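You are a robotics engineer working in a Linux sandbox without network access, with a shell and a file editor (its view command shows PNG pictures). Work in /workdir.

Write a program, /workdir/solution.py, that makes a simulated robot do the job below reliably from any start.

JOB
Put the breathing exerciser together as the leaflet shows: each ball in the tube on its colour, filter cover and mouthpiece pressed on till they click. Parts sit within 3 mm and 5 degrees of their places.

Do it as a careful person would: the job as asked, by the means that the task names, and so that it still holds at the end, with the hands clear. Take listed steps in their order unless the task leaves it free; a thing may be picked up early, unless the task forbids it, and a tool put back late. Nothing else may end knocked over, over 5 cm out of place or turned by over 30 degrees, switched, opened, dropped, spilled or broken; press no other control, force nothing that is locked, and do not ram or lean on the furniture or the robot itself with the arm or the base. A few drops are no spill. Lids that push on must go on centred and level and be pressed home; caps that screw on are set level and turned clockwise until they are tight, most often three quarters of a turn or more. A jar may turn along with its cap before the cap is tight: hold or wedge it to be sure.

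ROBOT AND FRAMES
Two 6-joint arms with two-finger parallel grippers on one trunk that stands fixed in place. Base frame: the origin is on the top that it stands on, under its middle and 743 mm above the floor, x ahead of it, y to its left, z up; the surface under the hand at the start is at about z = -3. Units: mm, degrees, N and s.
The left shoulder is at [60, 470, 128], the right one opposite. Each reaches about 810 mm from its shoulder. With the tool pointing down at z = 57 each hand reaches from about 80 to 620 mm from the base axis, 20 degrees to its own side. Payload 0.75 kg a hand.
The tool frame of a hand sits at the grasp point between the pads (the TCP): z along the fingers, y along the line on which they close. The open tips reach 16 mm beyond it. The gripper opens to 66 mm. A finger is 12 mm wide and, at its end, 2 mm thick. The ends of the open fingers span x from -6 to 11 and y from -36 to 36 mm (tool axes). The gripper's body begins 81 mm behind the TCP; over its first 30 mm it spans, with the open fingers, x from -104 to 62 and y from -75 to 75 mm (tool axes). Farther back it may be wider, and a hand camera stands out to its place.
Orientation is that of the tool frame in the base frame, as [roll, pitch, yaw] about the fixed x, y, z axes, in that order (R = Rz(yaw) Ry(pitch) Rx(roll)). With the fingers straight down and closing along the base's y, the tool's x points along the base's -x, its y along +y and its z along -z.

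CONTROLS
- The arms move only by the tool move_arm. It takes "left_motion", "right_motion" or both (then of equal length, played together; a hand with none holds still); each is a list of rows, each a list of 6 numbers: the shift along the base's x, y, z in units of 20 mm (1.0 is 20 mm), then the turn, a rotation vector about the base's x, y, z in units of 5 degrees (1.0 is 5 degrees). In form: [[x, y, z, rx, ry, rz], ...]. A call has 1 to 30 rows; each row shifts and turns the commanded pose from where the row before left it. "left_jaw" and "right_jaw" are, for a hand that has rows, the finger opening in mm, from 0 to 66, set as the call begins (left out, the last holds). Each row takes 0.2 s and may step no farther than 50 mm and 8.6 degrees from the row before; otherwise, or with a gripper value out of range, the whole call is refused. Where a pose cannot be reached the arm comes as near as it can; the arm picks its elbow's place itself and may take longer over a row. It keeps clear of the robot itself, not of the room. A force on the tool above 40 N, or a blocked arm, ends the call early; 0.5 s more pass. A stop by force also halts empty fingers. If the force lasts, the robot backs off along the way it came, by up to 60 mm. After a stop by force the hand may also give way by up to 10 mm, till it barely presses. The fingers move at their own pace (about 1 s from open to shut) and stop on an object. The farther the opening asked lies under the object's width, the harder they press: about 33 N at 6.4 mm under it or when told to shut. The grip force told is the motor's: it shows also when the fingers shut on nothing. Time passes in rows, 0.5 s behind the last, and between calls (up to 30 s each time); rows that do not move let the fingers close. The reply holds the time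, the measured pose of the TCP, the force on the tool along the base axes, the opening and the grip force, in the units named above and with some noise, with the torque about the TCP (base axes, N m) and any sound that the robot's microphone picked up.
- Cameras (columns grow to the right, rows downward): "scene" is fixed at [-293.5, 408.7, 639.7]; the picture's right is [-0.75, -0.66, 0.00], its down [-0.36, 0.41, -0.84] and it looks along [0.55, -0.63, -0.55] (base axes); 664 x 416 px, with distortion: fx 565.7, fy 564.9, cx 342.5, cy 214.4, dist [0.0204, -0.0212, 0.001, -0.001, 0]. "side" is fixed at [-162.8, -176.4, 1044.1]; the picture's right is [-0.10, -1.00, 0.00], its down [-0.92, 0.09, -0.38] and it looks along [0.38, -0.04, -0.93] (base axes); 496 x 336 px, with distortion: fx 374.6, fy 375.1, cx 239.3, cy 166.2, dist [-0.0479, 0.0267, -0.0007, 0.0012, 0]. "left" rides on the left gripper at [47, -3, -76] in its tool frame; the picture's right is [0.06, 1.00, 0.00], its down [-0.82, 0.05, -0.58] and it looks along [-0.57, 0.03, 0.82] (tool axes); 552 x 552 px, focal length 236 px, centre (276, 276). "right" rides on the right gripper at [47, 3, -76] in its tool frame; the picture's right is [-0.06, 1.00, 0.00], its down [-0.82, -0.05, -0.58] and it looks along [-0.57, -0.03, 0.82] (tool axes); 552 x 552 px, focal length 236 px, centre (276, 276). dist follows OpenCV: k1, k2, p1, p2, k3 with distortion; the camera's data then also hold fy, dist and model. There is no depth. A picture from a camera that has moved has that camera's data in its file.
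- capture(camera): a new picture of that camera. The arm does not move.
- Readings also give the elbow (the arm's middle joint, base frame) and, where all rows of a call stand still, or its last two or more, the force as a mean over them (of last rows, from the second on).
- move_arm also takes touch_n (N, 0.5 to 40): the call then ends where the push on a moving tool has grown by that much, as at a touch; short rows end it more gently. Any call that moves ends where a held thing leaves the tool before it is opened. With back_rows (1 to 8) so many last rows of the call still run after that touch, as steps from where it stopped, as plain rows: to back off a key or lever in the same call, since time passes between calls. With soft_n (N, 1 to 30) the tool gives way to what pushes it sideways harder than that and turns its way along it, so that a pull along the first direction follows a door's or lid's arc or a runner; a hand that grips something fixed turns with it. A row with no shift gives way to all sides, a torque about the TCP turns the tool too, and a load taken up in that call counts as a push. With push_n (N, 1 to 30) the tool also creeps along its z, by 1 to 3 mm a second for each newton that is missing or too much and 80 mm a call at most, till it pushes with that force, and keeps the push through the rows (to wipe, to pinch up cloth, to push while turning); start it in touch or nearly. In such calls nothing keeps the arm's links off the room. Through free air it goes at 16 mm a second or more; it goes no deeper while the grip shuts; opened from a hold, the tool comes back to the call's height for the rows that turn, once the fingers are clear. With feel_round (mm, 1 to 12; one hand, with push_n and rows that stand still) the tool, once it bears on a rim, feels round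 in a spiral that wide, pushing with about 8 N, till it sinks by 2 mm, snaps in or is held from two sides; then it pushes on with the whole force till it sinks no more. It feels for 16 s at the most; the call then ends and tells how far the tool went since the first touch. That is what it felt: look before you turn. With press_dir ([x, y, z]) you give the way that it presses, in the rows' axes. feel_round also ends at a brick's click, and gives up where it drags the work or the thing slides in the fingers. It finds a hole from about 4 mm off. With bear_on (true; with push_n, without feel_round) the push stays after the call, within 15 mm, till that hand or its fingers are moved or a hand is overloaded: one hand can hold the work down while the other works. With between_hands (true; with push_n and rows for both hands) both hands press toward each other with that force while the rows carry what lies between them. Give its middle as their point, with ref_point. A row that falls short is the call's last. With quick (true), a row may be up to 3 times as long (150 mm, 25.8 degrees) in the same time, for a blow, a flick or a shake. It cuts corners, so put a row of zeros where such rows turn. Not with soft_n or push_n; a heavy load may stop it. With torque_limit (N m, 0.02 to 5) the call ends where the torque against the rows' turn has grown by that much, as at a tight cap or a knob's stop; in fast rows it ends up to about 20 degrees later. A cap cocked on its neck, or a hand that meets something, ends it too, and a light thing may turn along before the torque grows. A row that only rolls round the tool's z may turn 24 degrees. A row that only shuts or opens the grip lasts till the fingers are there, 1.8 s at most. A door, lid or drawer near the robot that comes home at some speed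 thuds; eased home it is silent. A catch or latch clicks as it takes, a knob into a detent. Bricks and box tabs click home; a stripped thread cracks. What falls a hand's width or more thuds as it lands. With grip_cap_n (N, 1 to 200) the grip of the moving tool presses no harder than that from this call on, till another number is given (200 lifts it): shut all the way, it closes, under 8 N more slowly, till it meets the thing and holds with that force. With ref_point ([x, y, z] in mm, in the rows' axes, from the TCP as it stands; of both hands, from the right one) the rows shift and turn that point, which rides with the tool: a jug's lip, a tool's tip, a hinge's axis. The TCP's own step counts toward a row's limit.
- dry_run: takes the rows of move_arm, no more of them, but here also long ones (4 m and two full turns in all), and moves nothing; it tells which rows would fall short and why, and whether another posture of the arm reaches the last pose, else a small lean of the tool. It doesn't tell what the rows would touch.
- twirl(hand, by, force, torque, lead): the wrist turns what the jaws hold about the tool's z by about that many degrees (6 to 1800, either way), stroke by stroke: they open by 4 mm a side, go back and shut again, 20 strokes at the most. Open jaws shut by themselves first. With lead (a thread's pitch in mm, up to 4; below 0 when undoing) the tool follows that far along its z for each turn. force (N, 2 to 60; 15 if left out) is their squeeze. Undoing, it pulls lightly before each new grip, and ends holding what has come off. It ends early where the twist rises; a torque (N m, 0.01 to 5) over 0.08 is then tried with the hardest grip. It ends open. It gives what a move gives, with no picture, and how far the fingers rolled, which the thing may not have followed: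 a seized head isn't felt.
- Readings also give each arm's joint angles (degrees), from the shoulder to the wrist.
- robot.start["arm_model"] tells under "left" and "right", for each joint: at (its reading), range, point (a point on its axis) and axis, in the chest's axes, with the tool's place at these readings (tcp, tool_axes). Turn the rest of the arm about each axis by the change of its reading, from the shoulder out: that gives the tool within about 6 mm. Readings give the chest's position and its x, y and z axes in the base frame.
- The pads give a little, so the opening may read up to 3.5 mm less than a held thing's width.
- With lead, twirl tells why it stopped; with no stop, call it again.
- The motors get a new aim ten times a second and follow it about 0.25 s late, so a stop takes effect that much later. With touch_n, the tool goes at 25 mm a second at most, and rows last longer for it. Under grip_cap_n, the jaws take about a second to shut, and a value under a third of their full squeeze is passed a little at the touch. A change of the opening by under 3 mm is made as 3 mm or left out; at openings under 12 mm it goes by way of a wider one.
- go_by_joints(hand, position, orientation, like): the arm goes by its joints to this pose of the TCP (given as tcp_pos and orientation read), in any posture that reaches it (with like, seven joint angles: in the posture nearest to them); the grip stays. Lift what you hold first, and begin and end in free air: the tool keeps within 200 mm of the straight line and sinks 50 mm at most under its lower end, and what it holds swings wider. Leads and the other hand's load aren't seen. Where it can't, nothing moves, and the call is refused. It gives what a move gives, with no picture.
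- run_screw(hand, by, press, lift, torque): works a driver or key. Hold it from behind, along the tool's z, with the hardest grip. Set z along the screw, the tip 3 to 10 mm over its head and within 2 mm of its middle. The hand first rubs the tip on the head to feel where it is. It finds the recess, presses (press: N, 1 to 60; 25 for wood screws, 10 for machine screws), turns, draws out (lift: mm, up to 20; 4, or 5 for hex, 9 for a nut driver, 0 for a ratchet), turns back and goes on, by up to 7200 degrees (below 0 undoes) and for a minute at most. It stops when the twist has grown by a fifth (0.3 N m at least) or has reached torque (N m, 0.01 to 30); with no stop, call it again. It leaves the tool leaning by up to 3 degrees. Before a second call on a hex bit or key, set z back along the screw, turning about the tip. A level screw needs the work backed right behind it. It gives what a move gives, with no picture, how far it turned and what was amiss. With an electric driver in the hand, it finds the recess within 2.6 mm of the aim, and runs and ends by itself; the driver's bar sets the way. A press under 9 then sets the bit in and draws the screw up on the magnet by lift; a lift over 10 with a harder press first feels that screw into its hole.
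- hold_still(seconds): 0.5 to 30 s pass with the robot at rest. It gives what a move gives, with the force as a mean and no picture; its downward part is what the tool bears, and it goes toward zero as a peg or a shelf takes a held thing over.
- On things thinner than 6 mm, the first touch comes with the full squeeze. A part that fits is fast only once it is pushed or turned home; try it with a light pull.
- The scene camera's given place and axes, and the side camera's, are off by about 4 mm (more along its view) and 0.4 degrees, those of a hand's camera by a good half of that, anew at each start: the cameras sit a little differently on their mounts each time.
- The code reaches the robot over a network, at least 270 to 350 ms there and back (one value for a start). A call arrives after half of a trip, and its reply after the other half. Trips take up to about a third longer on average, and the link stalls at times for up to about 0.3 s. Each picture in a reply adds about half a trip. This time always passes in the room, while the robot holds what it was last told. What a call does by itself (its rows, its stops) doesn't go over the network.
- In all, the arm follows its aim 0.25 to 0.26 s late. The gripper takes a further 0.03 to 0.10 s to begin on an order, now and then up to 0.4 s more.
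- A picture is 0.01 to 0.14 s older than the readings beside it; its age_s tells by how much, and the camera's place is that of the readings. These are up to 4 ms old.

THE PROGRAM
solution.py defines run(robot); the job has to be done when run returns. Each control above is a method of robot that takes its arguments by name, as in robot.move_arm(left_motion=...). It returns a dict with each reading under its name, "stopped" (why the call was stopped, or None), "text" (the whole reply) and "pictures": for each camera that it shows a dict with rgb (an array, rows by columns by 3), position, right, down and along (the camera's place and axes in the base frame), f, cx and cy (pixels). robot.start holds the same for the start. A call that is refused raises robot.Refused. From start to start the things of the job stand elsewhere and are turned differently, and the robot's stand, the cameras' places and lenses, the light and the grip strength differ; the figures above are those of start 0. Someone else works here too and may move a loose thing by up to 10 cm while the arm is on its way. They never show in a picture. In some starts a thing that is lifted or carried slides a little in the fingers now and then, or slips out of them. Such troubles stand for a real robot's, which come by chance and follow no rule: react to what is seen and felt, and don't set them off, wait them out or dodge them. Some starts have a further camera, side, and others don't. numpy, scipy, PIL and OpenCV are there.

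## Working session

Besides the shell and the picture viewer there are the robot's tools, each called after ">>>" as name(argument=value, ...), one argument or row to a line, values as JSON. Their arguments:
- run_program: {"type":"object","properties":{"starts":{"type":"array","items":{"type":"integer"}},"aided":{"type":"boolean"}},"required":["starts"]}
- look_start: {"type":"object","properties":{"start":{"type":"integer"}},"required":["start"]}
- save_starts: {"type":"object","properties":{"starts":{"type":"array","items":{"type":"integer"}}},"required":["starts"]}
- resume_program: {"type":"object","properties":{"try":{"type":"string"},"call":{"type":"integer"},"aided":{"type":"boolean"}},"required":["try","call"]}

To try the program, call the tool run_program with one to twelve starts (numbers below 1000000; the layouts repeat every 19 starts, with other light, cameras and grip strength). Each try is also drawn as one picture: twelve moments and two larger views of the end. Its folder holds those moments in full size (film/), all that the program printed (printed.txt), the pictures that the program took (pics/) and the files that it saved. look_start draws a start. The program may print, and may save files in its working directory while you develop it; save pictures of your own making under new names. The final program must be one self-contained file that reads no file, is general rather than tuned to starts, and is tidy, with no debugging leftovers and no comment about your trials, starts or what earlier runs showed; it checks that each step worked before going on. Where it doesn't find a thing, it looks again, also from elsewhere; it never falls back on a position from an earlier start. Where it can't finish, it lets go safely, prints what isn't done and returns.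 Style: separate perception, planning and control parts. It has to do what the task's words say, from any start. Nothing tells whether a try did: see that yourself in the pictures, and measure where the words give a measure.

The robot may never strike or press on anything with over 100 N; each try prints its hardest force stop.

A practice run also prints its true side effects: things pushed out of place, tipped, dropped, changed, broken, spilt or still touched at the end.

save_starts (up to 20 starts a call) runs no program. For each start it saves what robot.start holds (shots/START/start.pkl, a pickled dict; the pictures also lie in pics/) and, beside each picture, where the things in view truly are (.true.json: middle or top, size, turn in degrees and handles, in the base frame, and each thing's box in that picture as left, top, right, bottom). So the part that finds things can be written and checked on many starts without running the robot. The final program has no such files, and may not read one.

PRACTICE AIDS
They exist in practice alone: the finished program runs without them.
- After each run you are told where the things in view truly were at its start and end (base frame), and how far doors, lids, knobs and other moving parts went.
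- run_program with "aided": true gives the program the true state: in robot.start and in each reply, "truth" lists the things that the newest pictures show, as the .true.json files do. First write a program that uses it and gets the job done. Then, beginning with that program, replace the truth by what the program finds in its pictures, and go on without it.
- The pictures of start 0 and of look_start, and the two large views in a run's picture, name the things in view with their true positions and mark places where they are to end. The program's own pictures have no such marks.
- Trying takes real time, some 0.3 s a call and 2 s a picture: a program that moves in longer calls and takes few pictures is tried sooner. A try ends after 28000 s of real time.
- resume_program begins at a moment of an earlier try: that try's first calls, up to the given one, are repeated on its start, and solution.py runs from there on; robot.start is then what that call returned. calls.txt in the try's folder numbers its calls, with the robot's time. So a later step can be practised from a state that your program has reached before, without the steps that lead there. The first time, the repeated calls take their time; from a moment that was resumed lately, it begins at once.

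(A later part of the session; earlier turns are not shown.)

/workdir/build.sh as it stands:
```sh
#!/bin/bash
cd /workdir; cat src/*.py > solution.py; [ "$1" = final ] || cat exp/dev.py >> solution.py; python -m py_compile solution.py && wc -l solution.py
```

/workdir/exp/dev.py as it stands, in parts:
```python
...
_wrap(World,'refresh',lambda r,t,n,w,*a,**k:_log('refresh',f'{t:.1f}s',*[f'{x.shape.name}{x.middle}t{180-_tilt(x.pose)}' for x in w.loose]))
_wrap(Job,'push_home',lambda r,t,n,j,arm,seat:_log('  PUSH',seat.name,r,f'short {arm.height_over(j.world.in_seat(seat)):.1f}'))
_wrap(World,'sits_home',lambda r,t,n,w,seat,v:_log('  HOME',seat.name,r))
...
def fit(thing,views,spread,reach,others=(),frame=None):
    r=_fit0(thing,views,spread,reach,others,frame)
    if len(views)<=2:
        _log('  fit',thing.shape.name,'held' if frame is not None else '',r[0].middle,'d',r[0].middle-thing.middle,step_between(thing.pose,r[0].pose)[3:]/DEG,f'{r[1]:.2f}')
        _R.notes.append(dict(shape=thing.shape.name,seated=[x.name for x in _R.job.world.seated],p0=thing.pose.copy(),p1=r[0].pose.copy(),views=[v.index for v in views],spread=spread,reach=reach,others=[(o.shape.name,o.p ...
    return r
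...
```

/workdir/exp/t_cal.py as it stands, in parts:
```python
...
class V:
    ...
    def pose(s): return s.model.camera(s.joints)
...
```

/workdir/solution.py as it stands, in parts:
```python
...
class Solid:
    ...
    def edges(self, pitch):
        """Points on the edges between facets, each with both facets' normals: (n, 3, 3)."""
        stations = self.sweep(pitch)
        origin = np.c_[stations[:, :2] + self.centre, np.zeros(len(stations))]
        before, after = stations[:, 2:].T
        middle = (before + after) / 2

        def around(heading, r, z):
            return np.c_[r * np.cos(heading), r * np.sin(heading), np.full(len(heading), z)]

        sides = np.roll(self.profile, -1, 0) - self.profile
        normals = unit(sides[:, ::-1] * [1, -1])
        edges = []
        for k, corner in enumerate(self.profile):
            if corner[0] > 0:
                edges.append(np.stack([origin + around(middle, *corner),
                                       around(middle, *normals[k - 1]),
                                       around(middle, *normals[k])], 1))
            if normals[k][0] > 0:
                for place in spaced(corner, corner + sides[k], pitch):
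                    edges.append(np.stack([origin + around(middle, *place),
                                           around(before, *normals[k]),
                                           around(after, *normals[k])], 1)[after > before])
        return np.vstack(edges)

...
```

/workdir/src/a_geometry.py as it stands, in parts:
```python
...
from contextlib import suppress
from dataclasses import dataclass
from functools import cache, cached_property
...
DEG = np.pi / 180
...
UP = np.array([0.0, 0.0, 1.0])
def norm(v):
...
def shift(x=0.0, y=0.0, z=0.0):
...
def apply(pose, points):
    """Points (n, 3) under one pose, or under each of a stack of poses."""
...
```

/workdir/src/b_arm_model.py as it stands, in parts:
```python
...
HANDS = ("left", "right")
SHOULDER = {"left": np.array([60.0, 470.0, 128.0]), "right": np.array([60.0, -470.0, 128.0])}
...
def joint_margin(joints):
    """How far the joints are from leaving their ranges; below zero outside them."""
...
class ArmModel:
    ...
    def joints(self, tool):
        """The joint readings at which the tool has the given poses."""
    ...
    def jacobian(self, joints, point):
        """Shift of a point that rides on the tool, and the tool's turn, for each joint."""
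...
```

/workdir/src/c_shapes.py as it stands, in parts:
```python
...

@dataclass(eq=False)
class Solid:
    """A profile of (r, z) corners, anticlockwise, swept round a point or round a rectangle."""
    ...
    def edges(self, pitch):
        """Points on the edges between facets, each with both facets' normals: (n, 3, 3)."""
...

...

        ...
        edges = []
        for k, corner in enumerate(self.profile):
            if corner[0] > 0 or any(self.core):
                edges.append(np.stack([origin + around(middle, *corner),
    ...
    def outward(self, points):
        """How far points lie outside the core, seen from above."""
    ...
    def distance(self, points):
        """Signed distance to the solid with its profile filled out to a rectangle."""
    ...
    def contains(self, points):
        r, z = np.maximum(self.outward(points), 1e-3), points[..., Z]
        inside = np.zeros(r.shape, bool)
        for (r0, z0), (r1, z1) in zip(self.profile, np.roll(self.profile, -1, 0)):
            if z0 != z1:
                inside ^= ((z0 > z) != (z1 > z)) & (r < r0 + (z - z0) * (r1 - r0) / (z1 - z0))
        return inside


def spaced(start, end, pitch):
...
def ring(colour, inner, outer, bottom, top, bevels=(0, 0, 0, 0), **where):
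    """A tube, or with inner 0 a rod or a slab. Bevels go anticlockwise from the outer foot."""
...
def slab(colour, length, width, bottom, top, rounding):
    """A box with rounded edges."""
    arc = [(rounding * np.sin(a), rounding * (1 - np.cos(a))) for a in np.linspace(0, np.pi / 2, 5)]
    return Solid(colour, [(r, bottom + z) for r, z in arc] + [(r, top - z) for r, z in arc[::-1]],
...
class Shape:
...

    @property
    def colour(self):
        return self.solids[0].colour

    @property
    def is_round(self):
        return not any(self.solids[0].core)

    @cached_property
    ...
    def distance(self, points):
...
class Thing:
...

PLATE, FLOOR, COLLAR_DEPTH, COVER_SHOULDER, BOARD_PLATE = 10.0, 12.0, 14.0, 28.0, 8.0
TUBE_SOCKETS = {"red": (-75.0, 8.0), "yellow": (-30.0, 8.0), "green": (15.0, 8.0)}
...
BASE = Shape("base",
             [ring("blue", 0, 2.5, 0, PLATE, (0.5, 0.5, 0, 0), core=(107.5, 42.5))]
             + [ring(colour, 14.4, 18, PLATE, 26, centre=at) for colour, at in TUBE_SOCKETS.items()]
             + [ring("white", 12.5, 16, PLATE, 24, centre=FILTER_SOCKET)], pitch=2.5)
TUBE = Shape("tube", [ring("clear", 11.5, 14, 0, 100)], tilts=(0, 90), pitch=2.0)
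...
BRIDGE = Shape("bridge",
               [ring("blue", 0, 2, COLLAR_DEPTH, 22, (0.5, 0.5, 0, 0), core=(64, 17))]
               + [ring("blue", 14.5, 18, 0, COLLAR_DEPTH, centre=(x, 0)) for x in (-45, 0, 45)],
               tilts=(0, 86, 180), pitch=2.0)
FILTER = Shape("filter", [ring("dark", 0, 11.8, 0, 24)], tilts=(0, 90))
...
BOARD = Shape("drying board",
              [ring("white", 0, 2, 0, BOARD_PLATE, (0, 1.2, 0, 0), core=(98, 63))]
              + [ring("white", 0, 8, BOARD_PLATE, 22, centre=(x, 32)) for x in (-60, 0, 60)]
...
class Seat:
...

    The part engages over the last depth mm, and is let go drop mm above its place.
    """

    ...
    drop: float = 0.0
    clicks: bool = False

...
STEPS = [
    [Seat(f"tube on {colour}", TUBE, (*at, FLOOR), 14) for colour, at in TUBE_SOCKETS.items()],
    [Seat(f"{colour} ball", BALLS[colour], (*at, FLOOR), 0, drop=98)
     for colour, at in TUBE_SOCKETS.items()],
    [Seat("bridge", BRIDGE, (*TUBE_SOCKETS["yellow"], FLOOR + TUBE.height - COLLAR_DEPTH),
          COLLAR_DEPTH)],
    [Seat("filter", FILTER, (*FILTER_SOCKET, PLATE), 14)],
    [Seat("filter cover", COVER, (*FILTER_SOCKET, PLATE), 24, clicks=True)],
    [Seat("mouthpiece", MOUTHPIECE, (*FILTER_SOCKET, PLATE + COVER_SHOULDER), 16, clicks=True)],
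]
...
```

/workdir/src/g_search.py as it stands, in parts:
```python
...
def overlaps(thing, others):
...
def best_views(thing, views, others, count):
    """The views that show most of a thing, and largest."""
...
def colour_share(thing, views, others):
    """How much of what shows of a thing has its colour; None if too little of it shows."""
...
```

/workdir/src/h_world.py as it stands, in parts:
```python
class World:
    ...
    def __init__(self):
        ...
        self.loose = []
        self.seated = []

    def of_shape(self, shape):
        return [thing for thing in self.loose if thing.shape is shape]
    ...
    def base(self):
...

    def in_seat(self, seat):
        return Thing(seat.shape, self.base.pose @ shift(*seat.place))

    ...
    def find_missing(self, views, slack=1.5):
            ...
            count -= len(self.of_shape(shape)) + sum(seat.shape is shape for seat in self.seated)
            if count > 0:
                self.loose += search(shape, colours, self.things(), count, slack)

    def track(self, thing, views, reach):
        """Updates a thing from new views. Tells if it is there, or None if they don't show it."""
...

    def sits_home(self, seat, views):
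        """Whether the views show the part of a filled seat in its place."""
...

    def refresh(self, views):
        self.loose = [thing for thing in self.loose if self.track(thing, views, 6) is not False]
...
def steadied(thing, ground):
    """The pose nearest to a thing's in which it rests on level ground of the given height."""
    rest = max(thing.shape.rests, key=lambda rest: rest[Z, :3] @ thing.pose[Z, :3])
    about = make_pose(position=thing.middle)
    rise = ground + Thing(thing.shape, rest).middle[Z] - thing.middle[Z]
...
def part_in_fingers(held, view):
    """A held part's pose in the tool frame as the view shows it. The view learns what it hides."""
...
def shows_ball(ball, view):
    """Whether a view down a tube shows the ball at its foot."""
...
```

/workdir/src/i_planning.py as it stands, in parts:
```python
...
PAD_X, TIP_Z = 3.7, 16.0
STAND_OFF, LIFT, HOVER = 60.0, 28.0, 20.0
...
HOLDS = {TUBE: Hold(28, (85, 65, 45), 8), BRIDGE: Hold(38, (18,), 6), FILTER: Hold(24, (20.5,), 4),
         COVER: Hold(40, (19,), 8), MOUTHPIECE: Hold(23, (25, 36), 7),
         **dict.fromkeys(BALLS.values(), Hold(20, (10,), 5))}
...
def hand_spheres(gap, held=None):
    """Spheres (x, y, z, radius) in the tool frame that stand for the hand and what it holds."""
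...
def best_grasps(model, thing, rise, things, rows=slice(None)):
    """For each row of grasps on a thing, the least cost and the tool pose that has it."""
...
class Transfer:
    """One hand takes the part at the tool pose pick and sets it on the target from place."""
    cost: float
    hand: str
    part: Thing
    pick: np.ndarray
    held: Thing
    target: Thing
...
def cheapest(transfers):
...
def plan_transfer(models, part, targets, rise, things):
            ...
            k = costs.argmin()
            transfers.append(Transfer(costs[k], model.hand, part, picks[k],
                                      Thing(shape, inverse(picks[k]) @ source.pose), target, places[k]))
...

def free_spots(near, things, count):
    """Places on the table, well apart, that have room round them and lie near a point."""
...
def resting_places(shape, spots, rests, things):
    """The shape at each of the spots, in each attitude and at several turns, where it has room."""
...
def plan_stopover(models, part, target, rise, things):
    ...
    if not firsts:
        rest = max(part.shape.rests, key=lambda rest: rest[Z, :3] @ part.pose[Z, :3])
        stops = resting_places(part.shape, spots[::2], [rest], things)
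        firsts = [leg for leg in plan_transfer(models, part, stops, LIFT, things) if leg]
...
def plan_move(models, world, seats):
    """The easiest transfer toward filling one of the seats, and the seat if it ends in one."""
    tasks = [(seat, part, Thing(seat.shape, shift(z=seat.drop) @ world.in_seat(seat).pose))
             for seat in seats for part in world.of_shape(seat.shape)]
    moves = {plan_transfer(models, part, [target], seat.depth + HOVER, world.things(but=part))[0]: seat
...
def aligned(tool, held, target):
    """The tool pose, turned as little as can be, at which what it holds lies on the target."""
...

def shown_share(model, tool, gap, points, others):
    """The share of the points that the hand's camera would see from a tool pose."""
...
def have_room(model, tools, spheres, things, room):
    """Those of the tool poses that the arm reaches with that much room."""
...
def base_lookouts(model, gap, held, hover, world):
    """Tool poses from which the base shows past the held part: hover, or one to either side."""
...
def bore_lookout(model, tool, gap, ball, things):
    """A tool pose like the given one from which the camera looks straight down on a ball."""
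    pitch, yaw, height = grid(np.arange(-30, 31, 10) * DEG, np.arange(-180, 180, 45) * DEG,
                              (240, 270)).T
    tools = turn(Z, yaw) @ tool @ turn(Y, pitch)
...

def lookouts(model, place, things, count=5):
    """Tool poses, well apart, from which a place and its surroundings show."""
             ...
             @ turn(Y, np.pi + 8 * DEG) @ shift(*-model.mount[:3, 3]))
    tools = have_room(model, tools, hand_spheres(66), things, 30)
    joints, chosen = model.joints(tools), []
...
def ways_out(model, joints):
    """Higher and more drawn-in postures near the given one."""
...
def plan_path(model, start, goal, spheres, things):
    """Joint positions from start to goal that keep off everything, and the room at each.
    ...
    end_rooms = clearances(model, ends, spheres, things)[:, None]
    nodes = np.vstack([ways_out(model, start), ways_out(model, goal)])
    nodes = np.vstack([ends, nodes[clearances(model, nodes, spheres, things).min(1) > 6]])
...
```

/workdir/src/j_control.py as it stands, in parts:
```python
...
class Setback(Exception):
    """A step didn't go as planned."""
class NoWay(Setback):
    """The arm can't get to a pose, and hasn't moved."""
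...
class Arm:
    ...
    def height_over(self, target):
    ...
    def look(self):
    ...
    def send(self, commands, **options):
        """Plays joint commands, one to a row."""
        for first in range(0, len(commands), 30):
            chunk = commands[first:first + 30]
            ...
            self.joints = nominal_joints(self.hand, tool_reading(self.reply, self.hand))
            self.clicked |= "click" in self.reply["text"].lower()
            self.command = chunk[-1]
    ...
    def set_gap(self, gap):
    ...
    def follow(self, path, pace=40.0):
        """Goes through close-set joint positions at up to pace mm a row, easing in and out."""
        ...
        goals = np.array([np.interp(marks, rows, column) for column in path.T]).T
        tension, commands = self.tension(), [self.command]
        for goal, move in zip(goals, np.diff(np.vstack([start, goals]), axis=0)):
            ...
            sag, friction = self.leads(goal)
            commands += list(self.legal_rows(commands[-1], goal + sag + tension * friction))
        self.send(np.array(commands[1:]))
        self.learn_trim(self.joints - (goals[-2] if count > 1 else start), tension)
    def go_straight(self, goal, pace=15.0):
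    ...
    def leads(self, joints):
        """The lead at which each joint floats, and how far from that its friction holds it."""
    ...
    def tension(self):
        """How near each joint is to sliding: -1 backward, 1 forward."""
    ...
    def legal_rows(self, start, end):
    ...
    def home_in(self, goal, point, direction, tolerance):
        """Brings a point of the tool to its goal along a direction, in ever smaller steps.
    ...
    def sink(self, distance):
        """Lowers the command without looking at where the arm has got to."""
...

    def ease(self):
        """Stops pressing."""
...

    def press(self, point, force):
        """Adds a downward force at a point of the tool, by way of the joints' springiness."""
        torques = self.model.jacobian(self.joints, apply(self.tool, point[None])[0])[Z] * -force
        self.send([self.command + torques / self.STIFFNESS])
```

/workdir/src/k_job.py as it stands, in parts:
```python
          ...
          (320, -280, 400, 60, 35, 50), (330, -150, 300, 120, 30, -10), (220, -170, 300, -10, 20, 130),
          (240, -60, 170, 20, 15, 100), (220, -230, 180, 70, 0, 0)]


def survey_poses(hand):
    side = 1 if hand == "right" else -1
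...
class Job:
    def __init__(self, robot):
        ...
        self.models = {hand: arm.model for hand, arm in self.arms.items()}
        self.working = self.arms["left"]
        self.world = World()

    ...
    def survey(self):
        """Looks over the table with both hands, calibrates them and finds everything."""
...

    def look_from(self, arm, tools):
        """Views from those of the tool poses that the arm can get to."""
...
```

```bash
cd /workdir && python - <<'E'
p='src/c_shapes.py';s=open(p).read()
a=s.index('    arc = [(rounding');b=s.index('@dataclass(eq=False)\nclass Shape')
s=s[:a]+'''    arc = [(0, 0)] + [(1 + rounding * np.sin(a), rounding * (1 - np.cos(a)))
                      for a in np.linspace(0, np.pi / 2, 5)]
    return Solid(colour, [(r, bottom + z) for r, z in arc] + [(r, top - z) for r, z in arc[::-1]],
                 core=(length / 2 - rounding - 1, width / 2 - rounding - 1))


'''+s[b:]
s=s.replace("if corner[0] > 0 or any(self.core):","if corner[0] > 0:")
s=s.replace('''        r, z = np.maximum(self.outward(points), 1e-3), points[..., Z]
        inside = np.zeros(r.shape, bool)
''','''        near = self.distance(points) < 0
        r, z = np.maximum(self.outward(points[near]), 1e-3), points[near][:, Z]
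        inside = np.zeros(r.shape, bool)
''').replace('''(z1 - z0))
        return inside
''','''(z1 - z0))
        near[near] = inside
        return near
''')
s=s.replace('PLATE, FLOOR, COLLAR_DEPTH, COVER_SHOULDER, BOARD_PLATE = 10.0, 12.0, 14.0, 28.0, 8.0','PLATE, COLLAR_DEPTH, COVER_SHOULDER, BOARD_PLATE = 12.0, 10.0, 28.0, 8.0').replace('FLOOR','PLATE')
s=s.replace('[ring("blue", 0, 2.5, 0, PLATE, (0.5, 0.5, 0, 0), core=(107.5, 42.5))]','[slab("blue", 220, 90, 0, PLATE, 3)]').replace('12.5, 16, PLATE, 24,','12.5, 16, PLATE, 23.7,')
s=s.replace('[ring("blue", 0, 2, COLLAR_DEPTH, 22, (0.5, 0.5, 0, 0), core=(64, 17))]','[slab("blue", 132, 38, COLLAR_DEPTH, 22, 3)]').replace('(0, 86, 180)','(0, 90, 180)')
s=s.replace('[ring("white", 0, 2, 0, BOARD_PLATE, (0, 1.2, 0, 0), core=(98, 63))]','[slab("white", 200, 130, 0, BOARD_PLATE, 2.5)]')
s=s.replace('''    The part engages over the last depth mm, and is let go drop mm above its place.
''','''    The part engages over the last depth mm, and is let go drop mm above its place. One that
    has to click on has a ledge for the fingertips to press on, that high above its foot.
''').replace('    clicks: bool = False','    ledge: float = 0.0').replace('24, clicks=True)','24, ledge=COVER_SHOULDER)').replace('16, clicks=True)','16, ledge=6)')
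open(p,'w').write(s)

p='src/i_planning.py';s=open(p).read()
s=s.replace('(240, 270)).T','(200, 230, 260)).T')
s=s.replace('''    hand: str
    part: Thing
''','''    hand: str
    grasp_row: int
    part: Thing
''').replace('Transfer(costs[k], model.hand, part,','Transfer(costs[k], model.hand, k, part,')
s=s.replace('''def free_spots(''','''def redirect(model, transfer, targets, rise, things):
    """A transfer that has begun, led on to the best of other targets; None if it can't be."""
    options, row = [], transfer.grasp_row
    for target in targets:
        costs, places = best_grasps(model, target, rise, things, [row])
        options.append(replace(transfer, cost=costs[row], target=target, place=places[row]))
    return cheapest(options)


def free_spots(''')
s=s.replace('''        rest = max(part.shape.rests, key=lambda rest: rest[Z, :3] @ part.pose[Z, :3])
        stops = resting_places(part.shape, spots[::2], [rest], things)''','''        stops = resting_places(part.shape, spots[::2], [part.rest], things)''')
s=s.replace('def lookouts(model, place, things, count=5):','def lookouts(model, place, spheres, things, count=5):').replace('have_room(model, tools, hand_spheres(66), things, 30)','have_room(model, tools, spheres, things, 30)')
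s=s.replace('''    nodes = np.vstack([ways_out(model, start)''','''    if end_rooms[1].min() < -1:
        return None
    nodes = np.vstack([ways_out(model, start)''')
s=s.replace('Thing(seat.shape, shift(z=seat.drop) @ world.in_seat(seat).pose))','world.in_seat(seat, seat.drop))')
open(p,'w').write(s)
p='src/c_shapes.py';s=open(p).read()
s=s.replace('''    @property
    def lowest(self):''','''    @property
    def rest(self):
        """The nearest of the attitudes in which its shape can rest."""
        return max(self.shape.rests, key=lambda rest: -abs(np.arccos(0.999 * rest[Z, Z])
                                                           - np.arccos(0.999 * self.pose[Z, Z])))

    @property
    def lowest(self):''')
open(p,'w').write(s)
p='src/a_geometry.py';s=open(p).read()
s=s.replace('import dataclass','import dataclass, replace')
open(p,'w').write(s)

p='src/h_world.py';s=open(p).read()
s=s.replace('''        self.seated = []
''','''        self.seated = []
        self.carried = None
''').replace('''    def in_seat(self, seat):
        return Thing(seat.shape, self.base.pose @ shift(*seat.place))''','''    def in_seat(self, seat, raised=0.0):
        return Thing(seat.shape, self.base.pose @ shift(*seat.place) @ shift(z=raised))''')
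s=s.replace('''            if count > 0:
''','''            count -= shape is self.carried
            if count > 0:
''')
a=s.index('    def sits_home(');b=s.index('    def refresh(')
s=s[:a]+'''    def seen_at(self, seat, views):
        """The part of a filled seat as the views show it at or near its place, or None."""
        home = self.in_seat(seat)
        others = [other for other in self.things() if norm(other.middle - home.middle) > 12]
        views = best_views(home, views, others, 4)
        seen, support = fit(home, views, [2, 2, 4, 3, 3, 1], 5, others)
        if support > 0.4 and (seat.shape is TUBE or (colour_share(seen, views, others) or 0) > 0.4):
            return seen
        return None

    def sits_home(self, seat, views):
        seen = self.seen_at(seat, views)
        return seen is not None and norm(seen.middle - self.in_seat(seat).middle) < 4

'''+s[b:]
s=s.replace('''    rest = max(thing.shape.rests, key=lambda rest: rest[Z, :3] @ thing.pose[Z, :3])
    about = make_pose''','''    rest, about = thing.rest, make_pose''')
open(p,'w').write(s)

p='src/j_control.py';s=open(p).read()
a=s.index('    def ease(')
s=s[:a]+'''    def press(self, point, force):
        """Adds a downward force through a point, by way of the joints' springiness."""
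        torques = self.model.jacobian(self.joints, point)[Z] * -force
        self.send([self.command + torques / self.STIFFNESS])

    def press_until_click(self, point, travel):
        """Presses ever harder until something clicks or the hand has sunk by travel mm."""
        floor = self.tool[Z, 3] - travel
        for _ in range(16):
            if self.clicked or norm(self.force) > 32 or self.tool[Z, 3] < floor:
                break
            self.press(point, 3.5)
        self.ease()

    def ease(self):
        """Stops pressing."""
        self.send([self.joints + self.leads(self.joints)[0]])


'''
s=s.replace('''        """Plays joint commands, one to a row."""
''','''        """Plays joint commands, each in as few rows as it needs."""
        commands = np.vstack([self.legal_rows(*pair)
                              for pair in itertools.pairwise([self.command, *commands])])
''').replace('''tension, commands = self.tension(), [self.command]''','tension, commands = self.tension(), []').replace('commands += list(self.legal_rows(commands[-1], goal + sag + tension * friction))','commands.append(goal + sag + tension * friction)').replace('self.send(np.array(commands[1:]))','self.send(commands)')
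s=s.replace('''self.clicked |= "click" in self.reply["text"].lower()''','''self.clicked |= any(sound in str(self.reply.get("heard")) for sound in ("click", "snap"))''')
open(p,'w').write(s)

p='src/k_job.py';s=open(p).read()
a=s.index('    def look_from(')
s=s[:a]+'''    def look(self, arm):
        """Takes a view, and finds from it how a held part sits in the fingers."""
        view = arm.look()
        self.world.carried = arm.held and arm.held.shape
        if arm.held:
            arm.held = part_in_fingers(arm.held, view)
        return view

    def look_from(self, arm, tools):
        """Views from those of the tool poses that the arm can get to."""
        views = []
        for tool in tools:
            with suppress(NoWay):
                self.travel(arm, tool)
                views.append(self.look(arm))
        return views

    def look_round(self, place):
        """Views of a place from several sides."""
        arm = self.working
        if not arm.held:
            arm = self.take_turn(min(HANDS, key=lambda hand: norm(SHOULDER[hand] - place)
                                     - 150 * (hand == arm.hand)))
        return self.look_from(arm, lookouts(arm.model, place, hand_spheres(arm.gap, arm.held),
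                                            self.world.things()))

    def look_everywhere(self):
        return [view for hand in HANDS
                for view in self.look_from(self.take_turn(hand), survey_poses(hand))]

    def locate(self, thing, views, reach):
        if not self.world.track(thing, views, reach):
            raise Setback(f"the {thing.shape.name} isn't where it was")

    def ball_shows(self, seat):
        """Whether a look down its tube shows a ball; None if neither hand can look there."""
        ball = self.world.in_seat(seat)
        for arm in sorted(self.arms.values(), key=lambda arm: arm is not self.working):
            tool = bore_lookout(arm.model, arm.tool, arm.gap, ball, self.world.things())
            if tool is not None:
                for view in self.look_from(self.take_turn(arm.hand), [tool]):
                    return shows_ball(ball, view)
        return None

    # ---- Moving

    def travel(self, arm, tool):
        goal = arm.model.joints(tool)
        plan = joint_margin(goal) > -9 * DEG and plan_path(
            arm.model, arm.joints, goal, hand_spheres(arm.gap, arm.held), self.world.things())
        if not plan:
            raise NoWay("there is no free way")
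        path, rooms = plan
        arm.follow(path, np.clip(1.1 * ndimage.minimum_filter1d(rooms, 7), 12, 40))

    def park(self, arm):
        waiting = survey_poses(arm.hand)[0]
        if norm(arm.tool[:3, 3] - waiting[:3, 3]) > 60:
            self.travel(arm, waiting)

    def take_turn(self, hand):
        """The arm of that hand, once the other one is out of its way."""
        if self.working is not self.arms[hand]:
            self.park(self.working)
            self.working = self.arms[hand]
        return self.working

    # ---- Handling parts

    def pick(self, arm, transfer):
        part, hold = transfer.part, HOLDS[transfer.part.shape]
        self.travel(arm, transfer.pick @ shift(z=-STAND_OFF))
        arm.set_gap(hold.opening)
        self.locate(part, [self.look(arm)], 10)
        arm.go_straight(aligned(transfer.pick, transfer.held, part) @ shift(z=-32))
        self.locate(part, [self.look(arm)], 4)
        grasp = aligned(transfer.pick, transfer.held, part)
        arm.home_in(grasp, (PAD_X, 0, TIP_Z), grasp[:3, Z], 1.0)
        arm.set_gap(hold.width - 9)
        arm.held = transfer.held
        if not arm.grips:
            self.let_go(arm, hold)
            raise Setback(f"the fingers missed the {part.shape.name}")
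        self.world.loose.remove(part)
        arm.go_straight(shift(z=LIFT) @ arm.tool, pace=8)
        self.look(arm)

    def let_go(self, arm, hold):
        arm.held = None
        arm.set_gap(np.clip(arm.gap + 8, hold.opening, 66))
        arm.go_straight(arm.tool @ shift(z=-STAND_OFF), pace=10)

    def lower(self, arm, target):
        """Lowers the held part until it bears on something."""
        aim = arm.height_over(target)
        while arm.height_over(target) - aim < 1.8 and aim > -3:
            step = np.clip(0.4 * aim, 1.5, 3)
            arm.sink(step)
            aim -= step

    def set_down(self, arm, transfer):
        def above(height):
            return shift(z=height) @ aligned(transfer.place, arm.held, transfer.target)

        self.travel(arm, above(LIFT))
        self.look(arm)
        arm.home_in(above(2), arm.held.middle, -UP, 1.5)
        self.lower(arm, transfer.target)
        arm.ease()
        self.world.loose.append(transfer.target)
        self.let_go(arm, HOLDS[arm.held.shape])

    def line_up(self, arm, tool, seat, offset):
        """Brings the held part to just above the mouth of its seat, if the base is still there."""
        def above(height):
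            return shift(*offset, height + seat.depth) @ aligned(
                tool, arm.held, self.world.in_seat(seat, seat.drop))

        views = self.look_from(arm, base_lookouts(arm.model, arm.gap, arm.held, above(HOVER), self.world))
        if not self.world.track(self.world.base, views, 6):
            return False
        if norm(arm.tool[:3, 3] - above(HOVER)[:3, 3]) > 12:
            self.travel(arm, above(HOVER))
        arm.go_straight(above(HOVER / 2), pace=8)
        self.look(arm)
        arm.home_in(above(1.5), arm.held.pose[:3, 3], -UP, 1.5 if seat.drop else 0.6)
        return True

    def insert(self, arm, seat):
        """Lowers the held part into its seat, or lifts it again if it doesn't go in."""
        home, arm.clicked = self.world.in_seat(seat), False
        self.lower(arm, home)
        for _ in range(5):
            if 2.5 < arm.height_over(home) < seat.depth - 3 and norm(arm.force) < 18:
                arm.press(home.middle, 3)
        self.look(arm)
        short = arm.height_over(home)
        if arm.clicked or short < (6 if seat.ledge else 3):
            return True
        arm.go_straight(shift(z=seat.depth + HOVER - short) @ arm.tool, pace=4)
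        return False

    def click_on(self, arm, seat):
        """Presses the held part till it clicks. If the fingers slide, they go on to its ledge."""
        home, arm.held = self.world.in_seat(seat), None
        arm.press_until_click(home.middle, 6)
        for _ in range(2):
            if not arm.clicked:
                arm.set_gap(HOLDS[seat.shape].opening)
                arm.go_straight(on_ledge(arm.tool, self.world.in_seat(seat, seat.ledge + 5)), pace=4)
                arm.set_gap(0)
                arm.press_until_click(home.middle, 12)
        if arm.clicked:
            self.clicked.append(seat)

    def install(self, arm, transfer, seat):
        for offset in AIM_OFFSETS:
            if not self.line_up(arm, transfer.place, seat, offset):
                transfer = self.follow_base(arm, transfer, seat)
            elif seat.drop or self.insert(arm, seat):
                break
        else:
            raise Setback(f"the {seat.name} doesn't go home")
        self.world.seated.append(seat)
        with suppress(Setback):
            self.click_on(arm, seat) if seat.ledge else arm.ease()
        self.let_go(arm, HOLDS[seat.shape])
        self.confirm(arm, seat)

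    def follow_base(self, arm, transfer, seat):
        """Finds the base anew, and the way to bring the held part to it."""
        self.world.refresh(self.look_round(self.world.base.middle))
        transfer = self.world.of_shape(BASE) and redirect(
            arm.model, transfer, [self.world.in_seat(seat, seat.drop)], seat.depth + HOVER,
            self.world.things())
        if not transfer:
            raise Setback("the base has gone out of this hand's reach")
        return transfer

    def confirm(self, arm, seat):
        """Checks by sight that a part that was let go sits in its seat."""
        world = self.world
        if seat.drop:
            if self.ball_shows(seat) is False:
                world.seated.remove(seat)
                raise Setback(f"the {seat.name} isn't in its tube")
            return
        views = [self.look(arm)]
        world.track(world.base, views, 4)
        if world.sits_home(seat, views):
            return
        views = self.look_round(world.in_seat(seat).middle)
        world.track(world.base, views, 10)
        if not (world.sits_home(seat, views) or seat in self.clicked):
            world.loose += filter(None, [world.seen_at(seat, views)])
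            world.seated.remove(seat)
            raise Setback(f"the {seat.name} doesn't sit in its place")

    def put_aside(self, arm, transfer):
        """Sets the held part down on free table, as it lay or upright."""
        part, things = transfer.part, self.world.things()
        places = resting_places(part.shape, free_spots(part.middle, things, 3),
                                [np.eye(4), part.rest], things)
        places += [] if overlaps(part, things) else [part]
        aside = redirect(arm.model, transfer, places, LIFT, things)
        self.set_down(arm, aside or replace(transfer, target=part, place=transfer.pick))

    # ---- The course of the job

    def advance(self, seats):
        """Makes the easiest move toward filling one of the seats."""
        transfer, seat = plan_move(self.models, self.world, seats)
        if not transfer:
            self.world.refresh(self.look_everywhere())
            return
        arm, self.transfer = self.take_turn(transfer.hand), transfer
        self.pick(arm, transfer)
        if seat:
            self.install(arm, transfer, seat)
        else:
            self.set_down(arm, transfer)

    def recover(self):
        """Frees the working hand, and looks at what has become of the things there."""
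        arm = self.working
        place = apply(arm.tool, np.array([(0, 0, 50.0)]))[0]
        for _ in range(3):
            with suppress(Setback):
                if arm.held:
                    self.put_aside(arm, self.transfer)
        with suppress(Setback):
            if arm.held:
                self.let_go(arm, HOLDS[arm.held.shape])
            self.travel(arm, shift(z=max(10, TUBE.height + 40 - arm.tool[Z, 3])) @ arm.tool)
            arm.set_gap(66)
        with suppress(Setback):
            self.world.refresh(self.look_round(place))

    def complete(self, step):
        """Works on one of the leaflet's steps, and tells whether it got done."""
        for _ in range(6 + 2 * len(step)):
            seats = [seat for seat in step if seat not in self.world.seated]
            if not seats:
                break
            try:
                self.advance(seats)
            except Setback as setback:
                print(f"Looking again: {setback}.")
                self.recover()
        return all(map(self.is_done, step))

    def is_done(self, seat):
        return seat in self.world.seated and (seat in self.clicked or not seat.ledge)

    def assemble(self):
        self.survey()
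        for step in STEPS:
            if not self.complete(step):
                break
        with suppress(Setback):
            self.park(self.working)


def run(robot):
    job = Job(robot)
    job.assemble()
    undone = [seat.name for step in STEPS for seat in step if not job.is_done(seat)]
    print(f"Not done: {', '.join(undone)}." if undone else "The exerciser is put together.")
'''
s=s.replace('''        self.working = self.arms["left"]
''','''        self.working, self.transfer, self.clicked = self.arms["left"], None, []
''').replace('''def survey_poses''','''# Where a part is aimed, from its seat as seen, in one try after another.
AIM_OFFSETS = ((0, 0), (0, 0), (0, 0), (2, 0), (-1, 1.7), (-1, -1.7))


def survey_poses''').replace('70, 0, 0)]\n\n\n#','70, 0, 0)]\n#')
open(p,'w').write(s)
p='src/i_planning.py';s=open(p).read()
s=s.replace('''def shown_share(''','''def on_ledge(tool, part):
    """The tool pose, shifted so that the fingertips' lower corners are at the part's foot."""
    corners = apply(tool, np.array([(PAD_X - 5, 0, TIP_Z), (PAD_X + 5, 0, TIP_Z)]))
    pads = apply(tool, np.array([(PAD_X, 0, TIP_Z - 5)]))[0]
    return shift(*(part.pose[:3, 3] - [*pads[:2], corners[:, Z].min()])) @ tool


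def shown_share(''')
s=s.replace("for seat in seats for part in world.of_shape(seat.shape)]","for seat in seats for part in world.of_shape(seat.shape) if world.of_shape(BASE)]")
open(p,'w').write(s)
p='exp/dev.py';s=open(p).read()
s=s.replace("'push_home'","'insert'").replace("if len(views)<=2:","if len(views)<=2 and not (frame is not None and reach==12 and norm(r[0].pose[:3,3]-_R.notes[-1]['p1'][:3,3])<.5):")
open(p,'w').write(s)
E
./build.sh
```

```text
2018 solution.py
```

>>> run_program(
  starts=[0,1],
  aided=true,
)

```text
start 0: the program ran to its end; ended at 815 s after 498 calls; force stops 0; side effects: none; picture: runs/011_start0/film.png
truly, at the start (base frame, mm): exerciser base middle [132.0, -222.0, 10.0], turned 131.0 degrees; clear tube middle [210.0, 105.0, 47.0], turned -156.0 degrees; red ball middle [331.0, -147.0, 7.0], turned -120.0 degrees; clear tube middle [381.0, -153.0, 11.0], turned 2.0 degrees; yellow ball middle [182.0, -21.0, 7.0], turned 43.0 degrees; clear tube middle [313.0, 77.0, 47.0], turned -33.0 degrees; green ball middle [501.0, 13.0, 7.0], turned -59.0 degrees; top bridge middle [219.0, -582.0, 8.0], turned -84.0 degrees; filter middle [274.0, -82.0, 9.0], turned -135.0 degrees; filter cover middle [304.0, -381.0, 19.0], turned 62.0 degrees; mouthpiece middle [341.0, -196.0, 10.0], turned 35.0 degrees; drying board middle [404.0, 19.0, 8.0], turned -102.0 degrees; exerciser leaflet middle [544.0, -262.0, 129.0], turned -102.0 degrees
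truly, at the end (base frame, mm): exerciser base middle [133.0, -225.0, 10.0], turned 132.0 degrees; clear tube middle [118.0, -219.0, 59.0], turned -154.0 degrees; red ball middle [178.0, -286.0, 19.0], turned -95.0 degrees; clear tube middle [148.0, -253.0, 59.0], turned 22.0 degrees; yellow ball middle [148.0, -253.0, 19.0], turned 99.0 degrees; clear tube middle [178.0, -286.0, 59.0], turned -35.0 degrees; green ball middle [119.0, -219.0, 19.0], turned 55.0 degrees; top bridge middle [148.0, -253.0, 110.0], turned 132.0 degrees; filter middle [75.0, -172.0, 21.0], turned 141.0 degrees; filter cover middle [75.0, -172.0, 31.0], turned 169.0 degrees; mouthpiece middle [76.0, -172.0, 63.0], turned 173.0 degrees; exerciser leaflet middle [544.0, -262.0, 129.0], turned -102.0 degrees
Looking again: the tube on yellow doesn't go home.
The exerciser is put together.

start 1: the program ran to its end; ended at 851 s after 609 calls; force stops 0; side effects: none; picture: runs/011_start1/film.png
truly, at the start (base frame, mm): exerciser base middle [254.0, -63.0, 11.0], turned -19.0 degrees; clear tube middle [254.0, 370.0, 48.0], turned -140.0 degrees; red ball middle [232.0, 156.0, 8.0], turned -46.0 degrees; clear tube middle [306.0, 283.0, 48.0], turned -60.0 degrees; yellow ball middle [372.0, 71.0, 8.0], turned 158.0 degrees; clear tube middle [230.0, 262.0, 48.0], turned 172.0 degrees; green ball middle [410.0, 14.0, 8.0], turned 54.0 degrees; top bridge middle [466.0, -92.0, 9.0], turned -145.0 degrees; filter middle [390.0, -223.0, 10.0], turned 136.0 degrees; filter cover middle [256.0, -257.0, 20.0], turned 135.0 degrees; mouthpiece middle [317.0, -362.0, 11.0], turned 61.0 degrees; drying board middle [471.0, 295.0, 9.0], turned -93.0 degrees; exerciser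 leaflet middle [657.0, 36.0, 130.0], turned -93.0 degrees
truly, at the end (base frame, mm): exerciser base middle [254.0, -64.0, 11.0], turned -18.0 degrees; clear tube middle [228.0, -48.0, 60.0], turned -136.0 degrees; red ball middle [184.0, -34.0, 20.0], turned -12.0 degrees; clear tube middle [271.0, -61.0, 60.0], turned -82.0 degrees; yellow ball middle [228.0, -48.0, 20.0], turned 175.0 degrees; clear tube middle [186.0, -33.0, 60.0], turned 112.0 degrees; green ball middle [270.0, -61.0, 20.0], turned -2.0 degrees; top bridge middle [228.0, -47.0, 111.0], turned 162.0 degrees; filter middle [331.0, -80.0, 22.0], turned -113.0 degrees; filter cover middle [331.0, -81.0, 32.0], turned -60.0 degrees; mouthpiece middle [331.0, -80.0, 63.0], turned -37.0 degrees; drying board middle [471.0, 295.0, 9.0], turned -93.0 degrees
Looking again: the mouthpiece doesn't go home.
The exerciser is put together.
```

```bash
cd /workdir && cat > exp/s.sh <<'E'
#!/bin/bash
# s.sh run from to : dev.txt lines between calls
awk -v a=$2 -v b=$3 '{n=substr($0,2,4)+0; if(n>=a&&n<=b)print}' /workdir/runs/$1/dev.txt | sed -E 's/^\[ *([0-9]+) +[0-9]+\] +/\1 /; s/ +/ /g; s/\[ /[/g' | cut -c1-${4:-150}
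E
chmod +x exp/s.sh; exp/s.sh 011_start0 0 999 | grep -E "PICK|PUSH|SETB" | head -14; exp/s.sh 011_start1 0 999 | grep -E "PICK|PUSH|SETB" | tail -13
```

```text
46 PICK tube right cost 0.5 [217.7 105.2 49.5] -> [123.6 -215.5 62.3] tilt 20 20 held [32.8 0. 87.9]
73 PUSH tube on green False short 34.1
91 PUSH tube on green True short 1.2
95 PICK tube right cost 0.6 [321.1 77.7 50.4] -> [184.7 -286.3 61.5] tilt 20 20 held [32.8 0. 87.9]
123 PUSH tube on red True short 1.0
127 PICK tube right cost 3.7 [389.1 -152.1 13.5] -> [154.9 -252.2 61.3] tilt 20 70 held [83.6 -0. 37.1]
190 PUSH tube on yellow False short 33.7
208 PUSH tube on yellow False short 33.2
220 SETBACK the tube on yellow doesn't go home
244 PICK tube right cost 3.5 [246.9 -162.3 12.8] -> [154.4 -252.3 61.4] tilt 30 60 held [77.3 -0. 50.5]
273 PUSH tube on yellow True short 0.6
287 PICK red ball right cost 1.7 [339.2 -145.7 9.6] -> [184.8 -285.5 119.5] tilt 0 0 held [3.7 0. 21. ]
309 PICK yellow ball right cost 1.8 [189.5 -19.1 8.8] -> [154.3 -252.3 119.3] tilt 0 0 held [3.7 0. 21. ]
331 PICK green ball right cost 2.8 [509.6 13.8 9.8] -> [124.5 -219.1 119.5] tilt 30 0 held [8.7 0. 19.7]
400 PICK filter cover right cost 1.8 [255.5 -253.5 22.3] -> [327.2 -77.4 32.9] tilt 20 20 held [10.2 0. 25.9]
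434 PUSH filter cover True short 1.6
439 PICK mouthpiece right cost 2.9 [317.8 -358.1 13.6] -> [326.8 -77.1 64.4] tilt 34 60 held [25.4 0. 21.5]
467 PUSH mouthpiece False short 35.0
483 PUSH mouthpiece False short 34.9
497 PUSH mouthpiece False short 35.3
510 PUSH mouthpiece False short 35.6
525 PUSH mouthpiece False short 34.7
538 PUSH mouthpiece False short 36.9
538 SETBACK the mouthpiece doesn't go home
561 PICK mouthpiece right cost 2.9 [310. -360. 13.1] -> [328.2 -77.4 64.8] tilt 34 60 held [25.4 0. 21.5]
584 PUSH mouthpiece False short 37.4
602 PUSH mouthpiece True short 4.1
```

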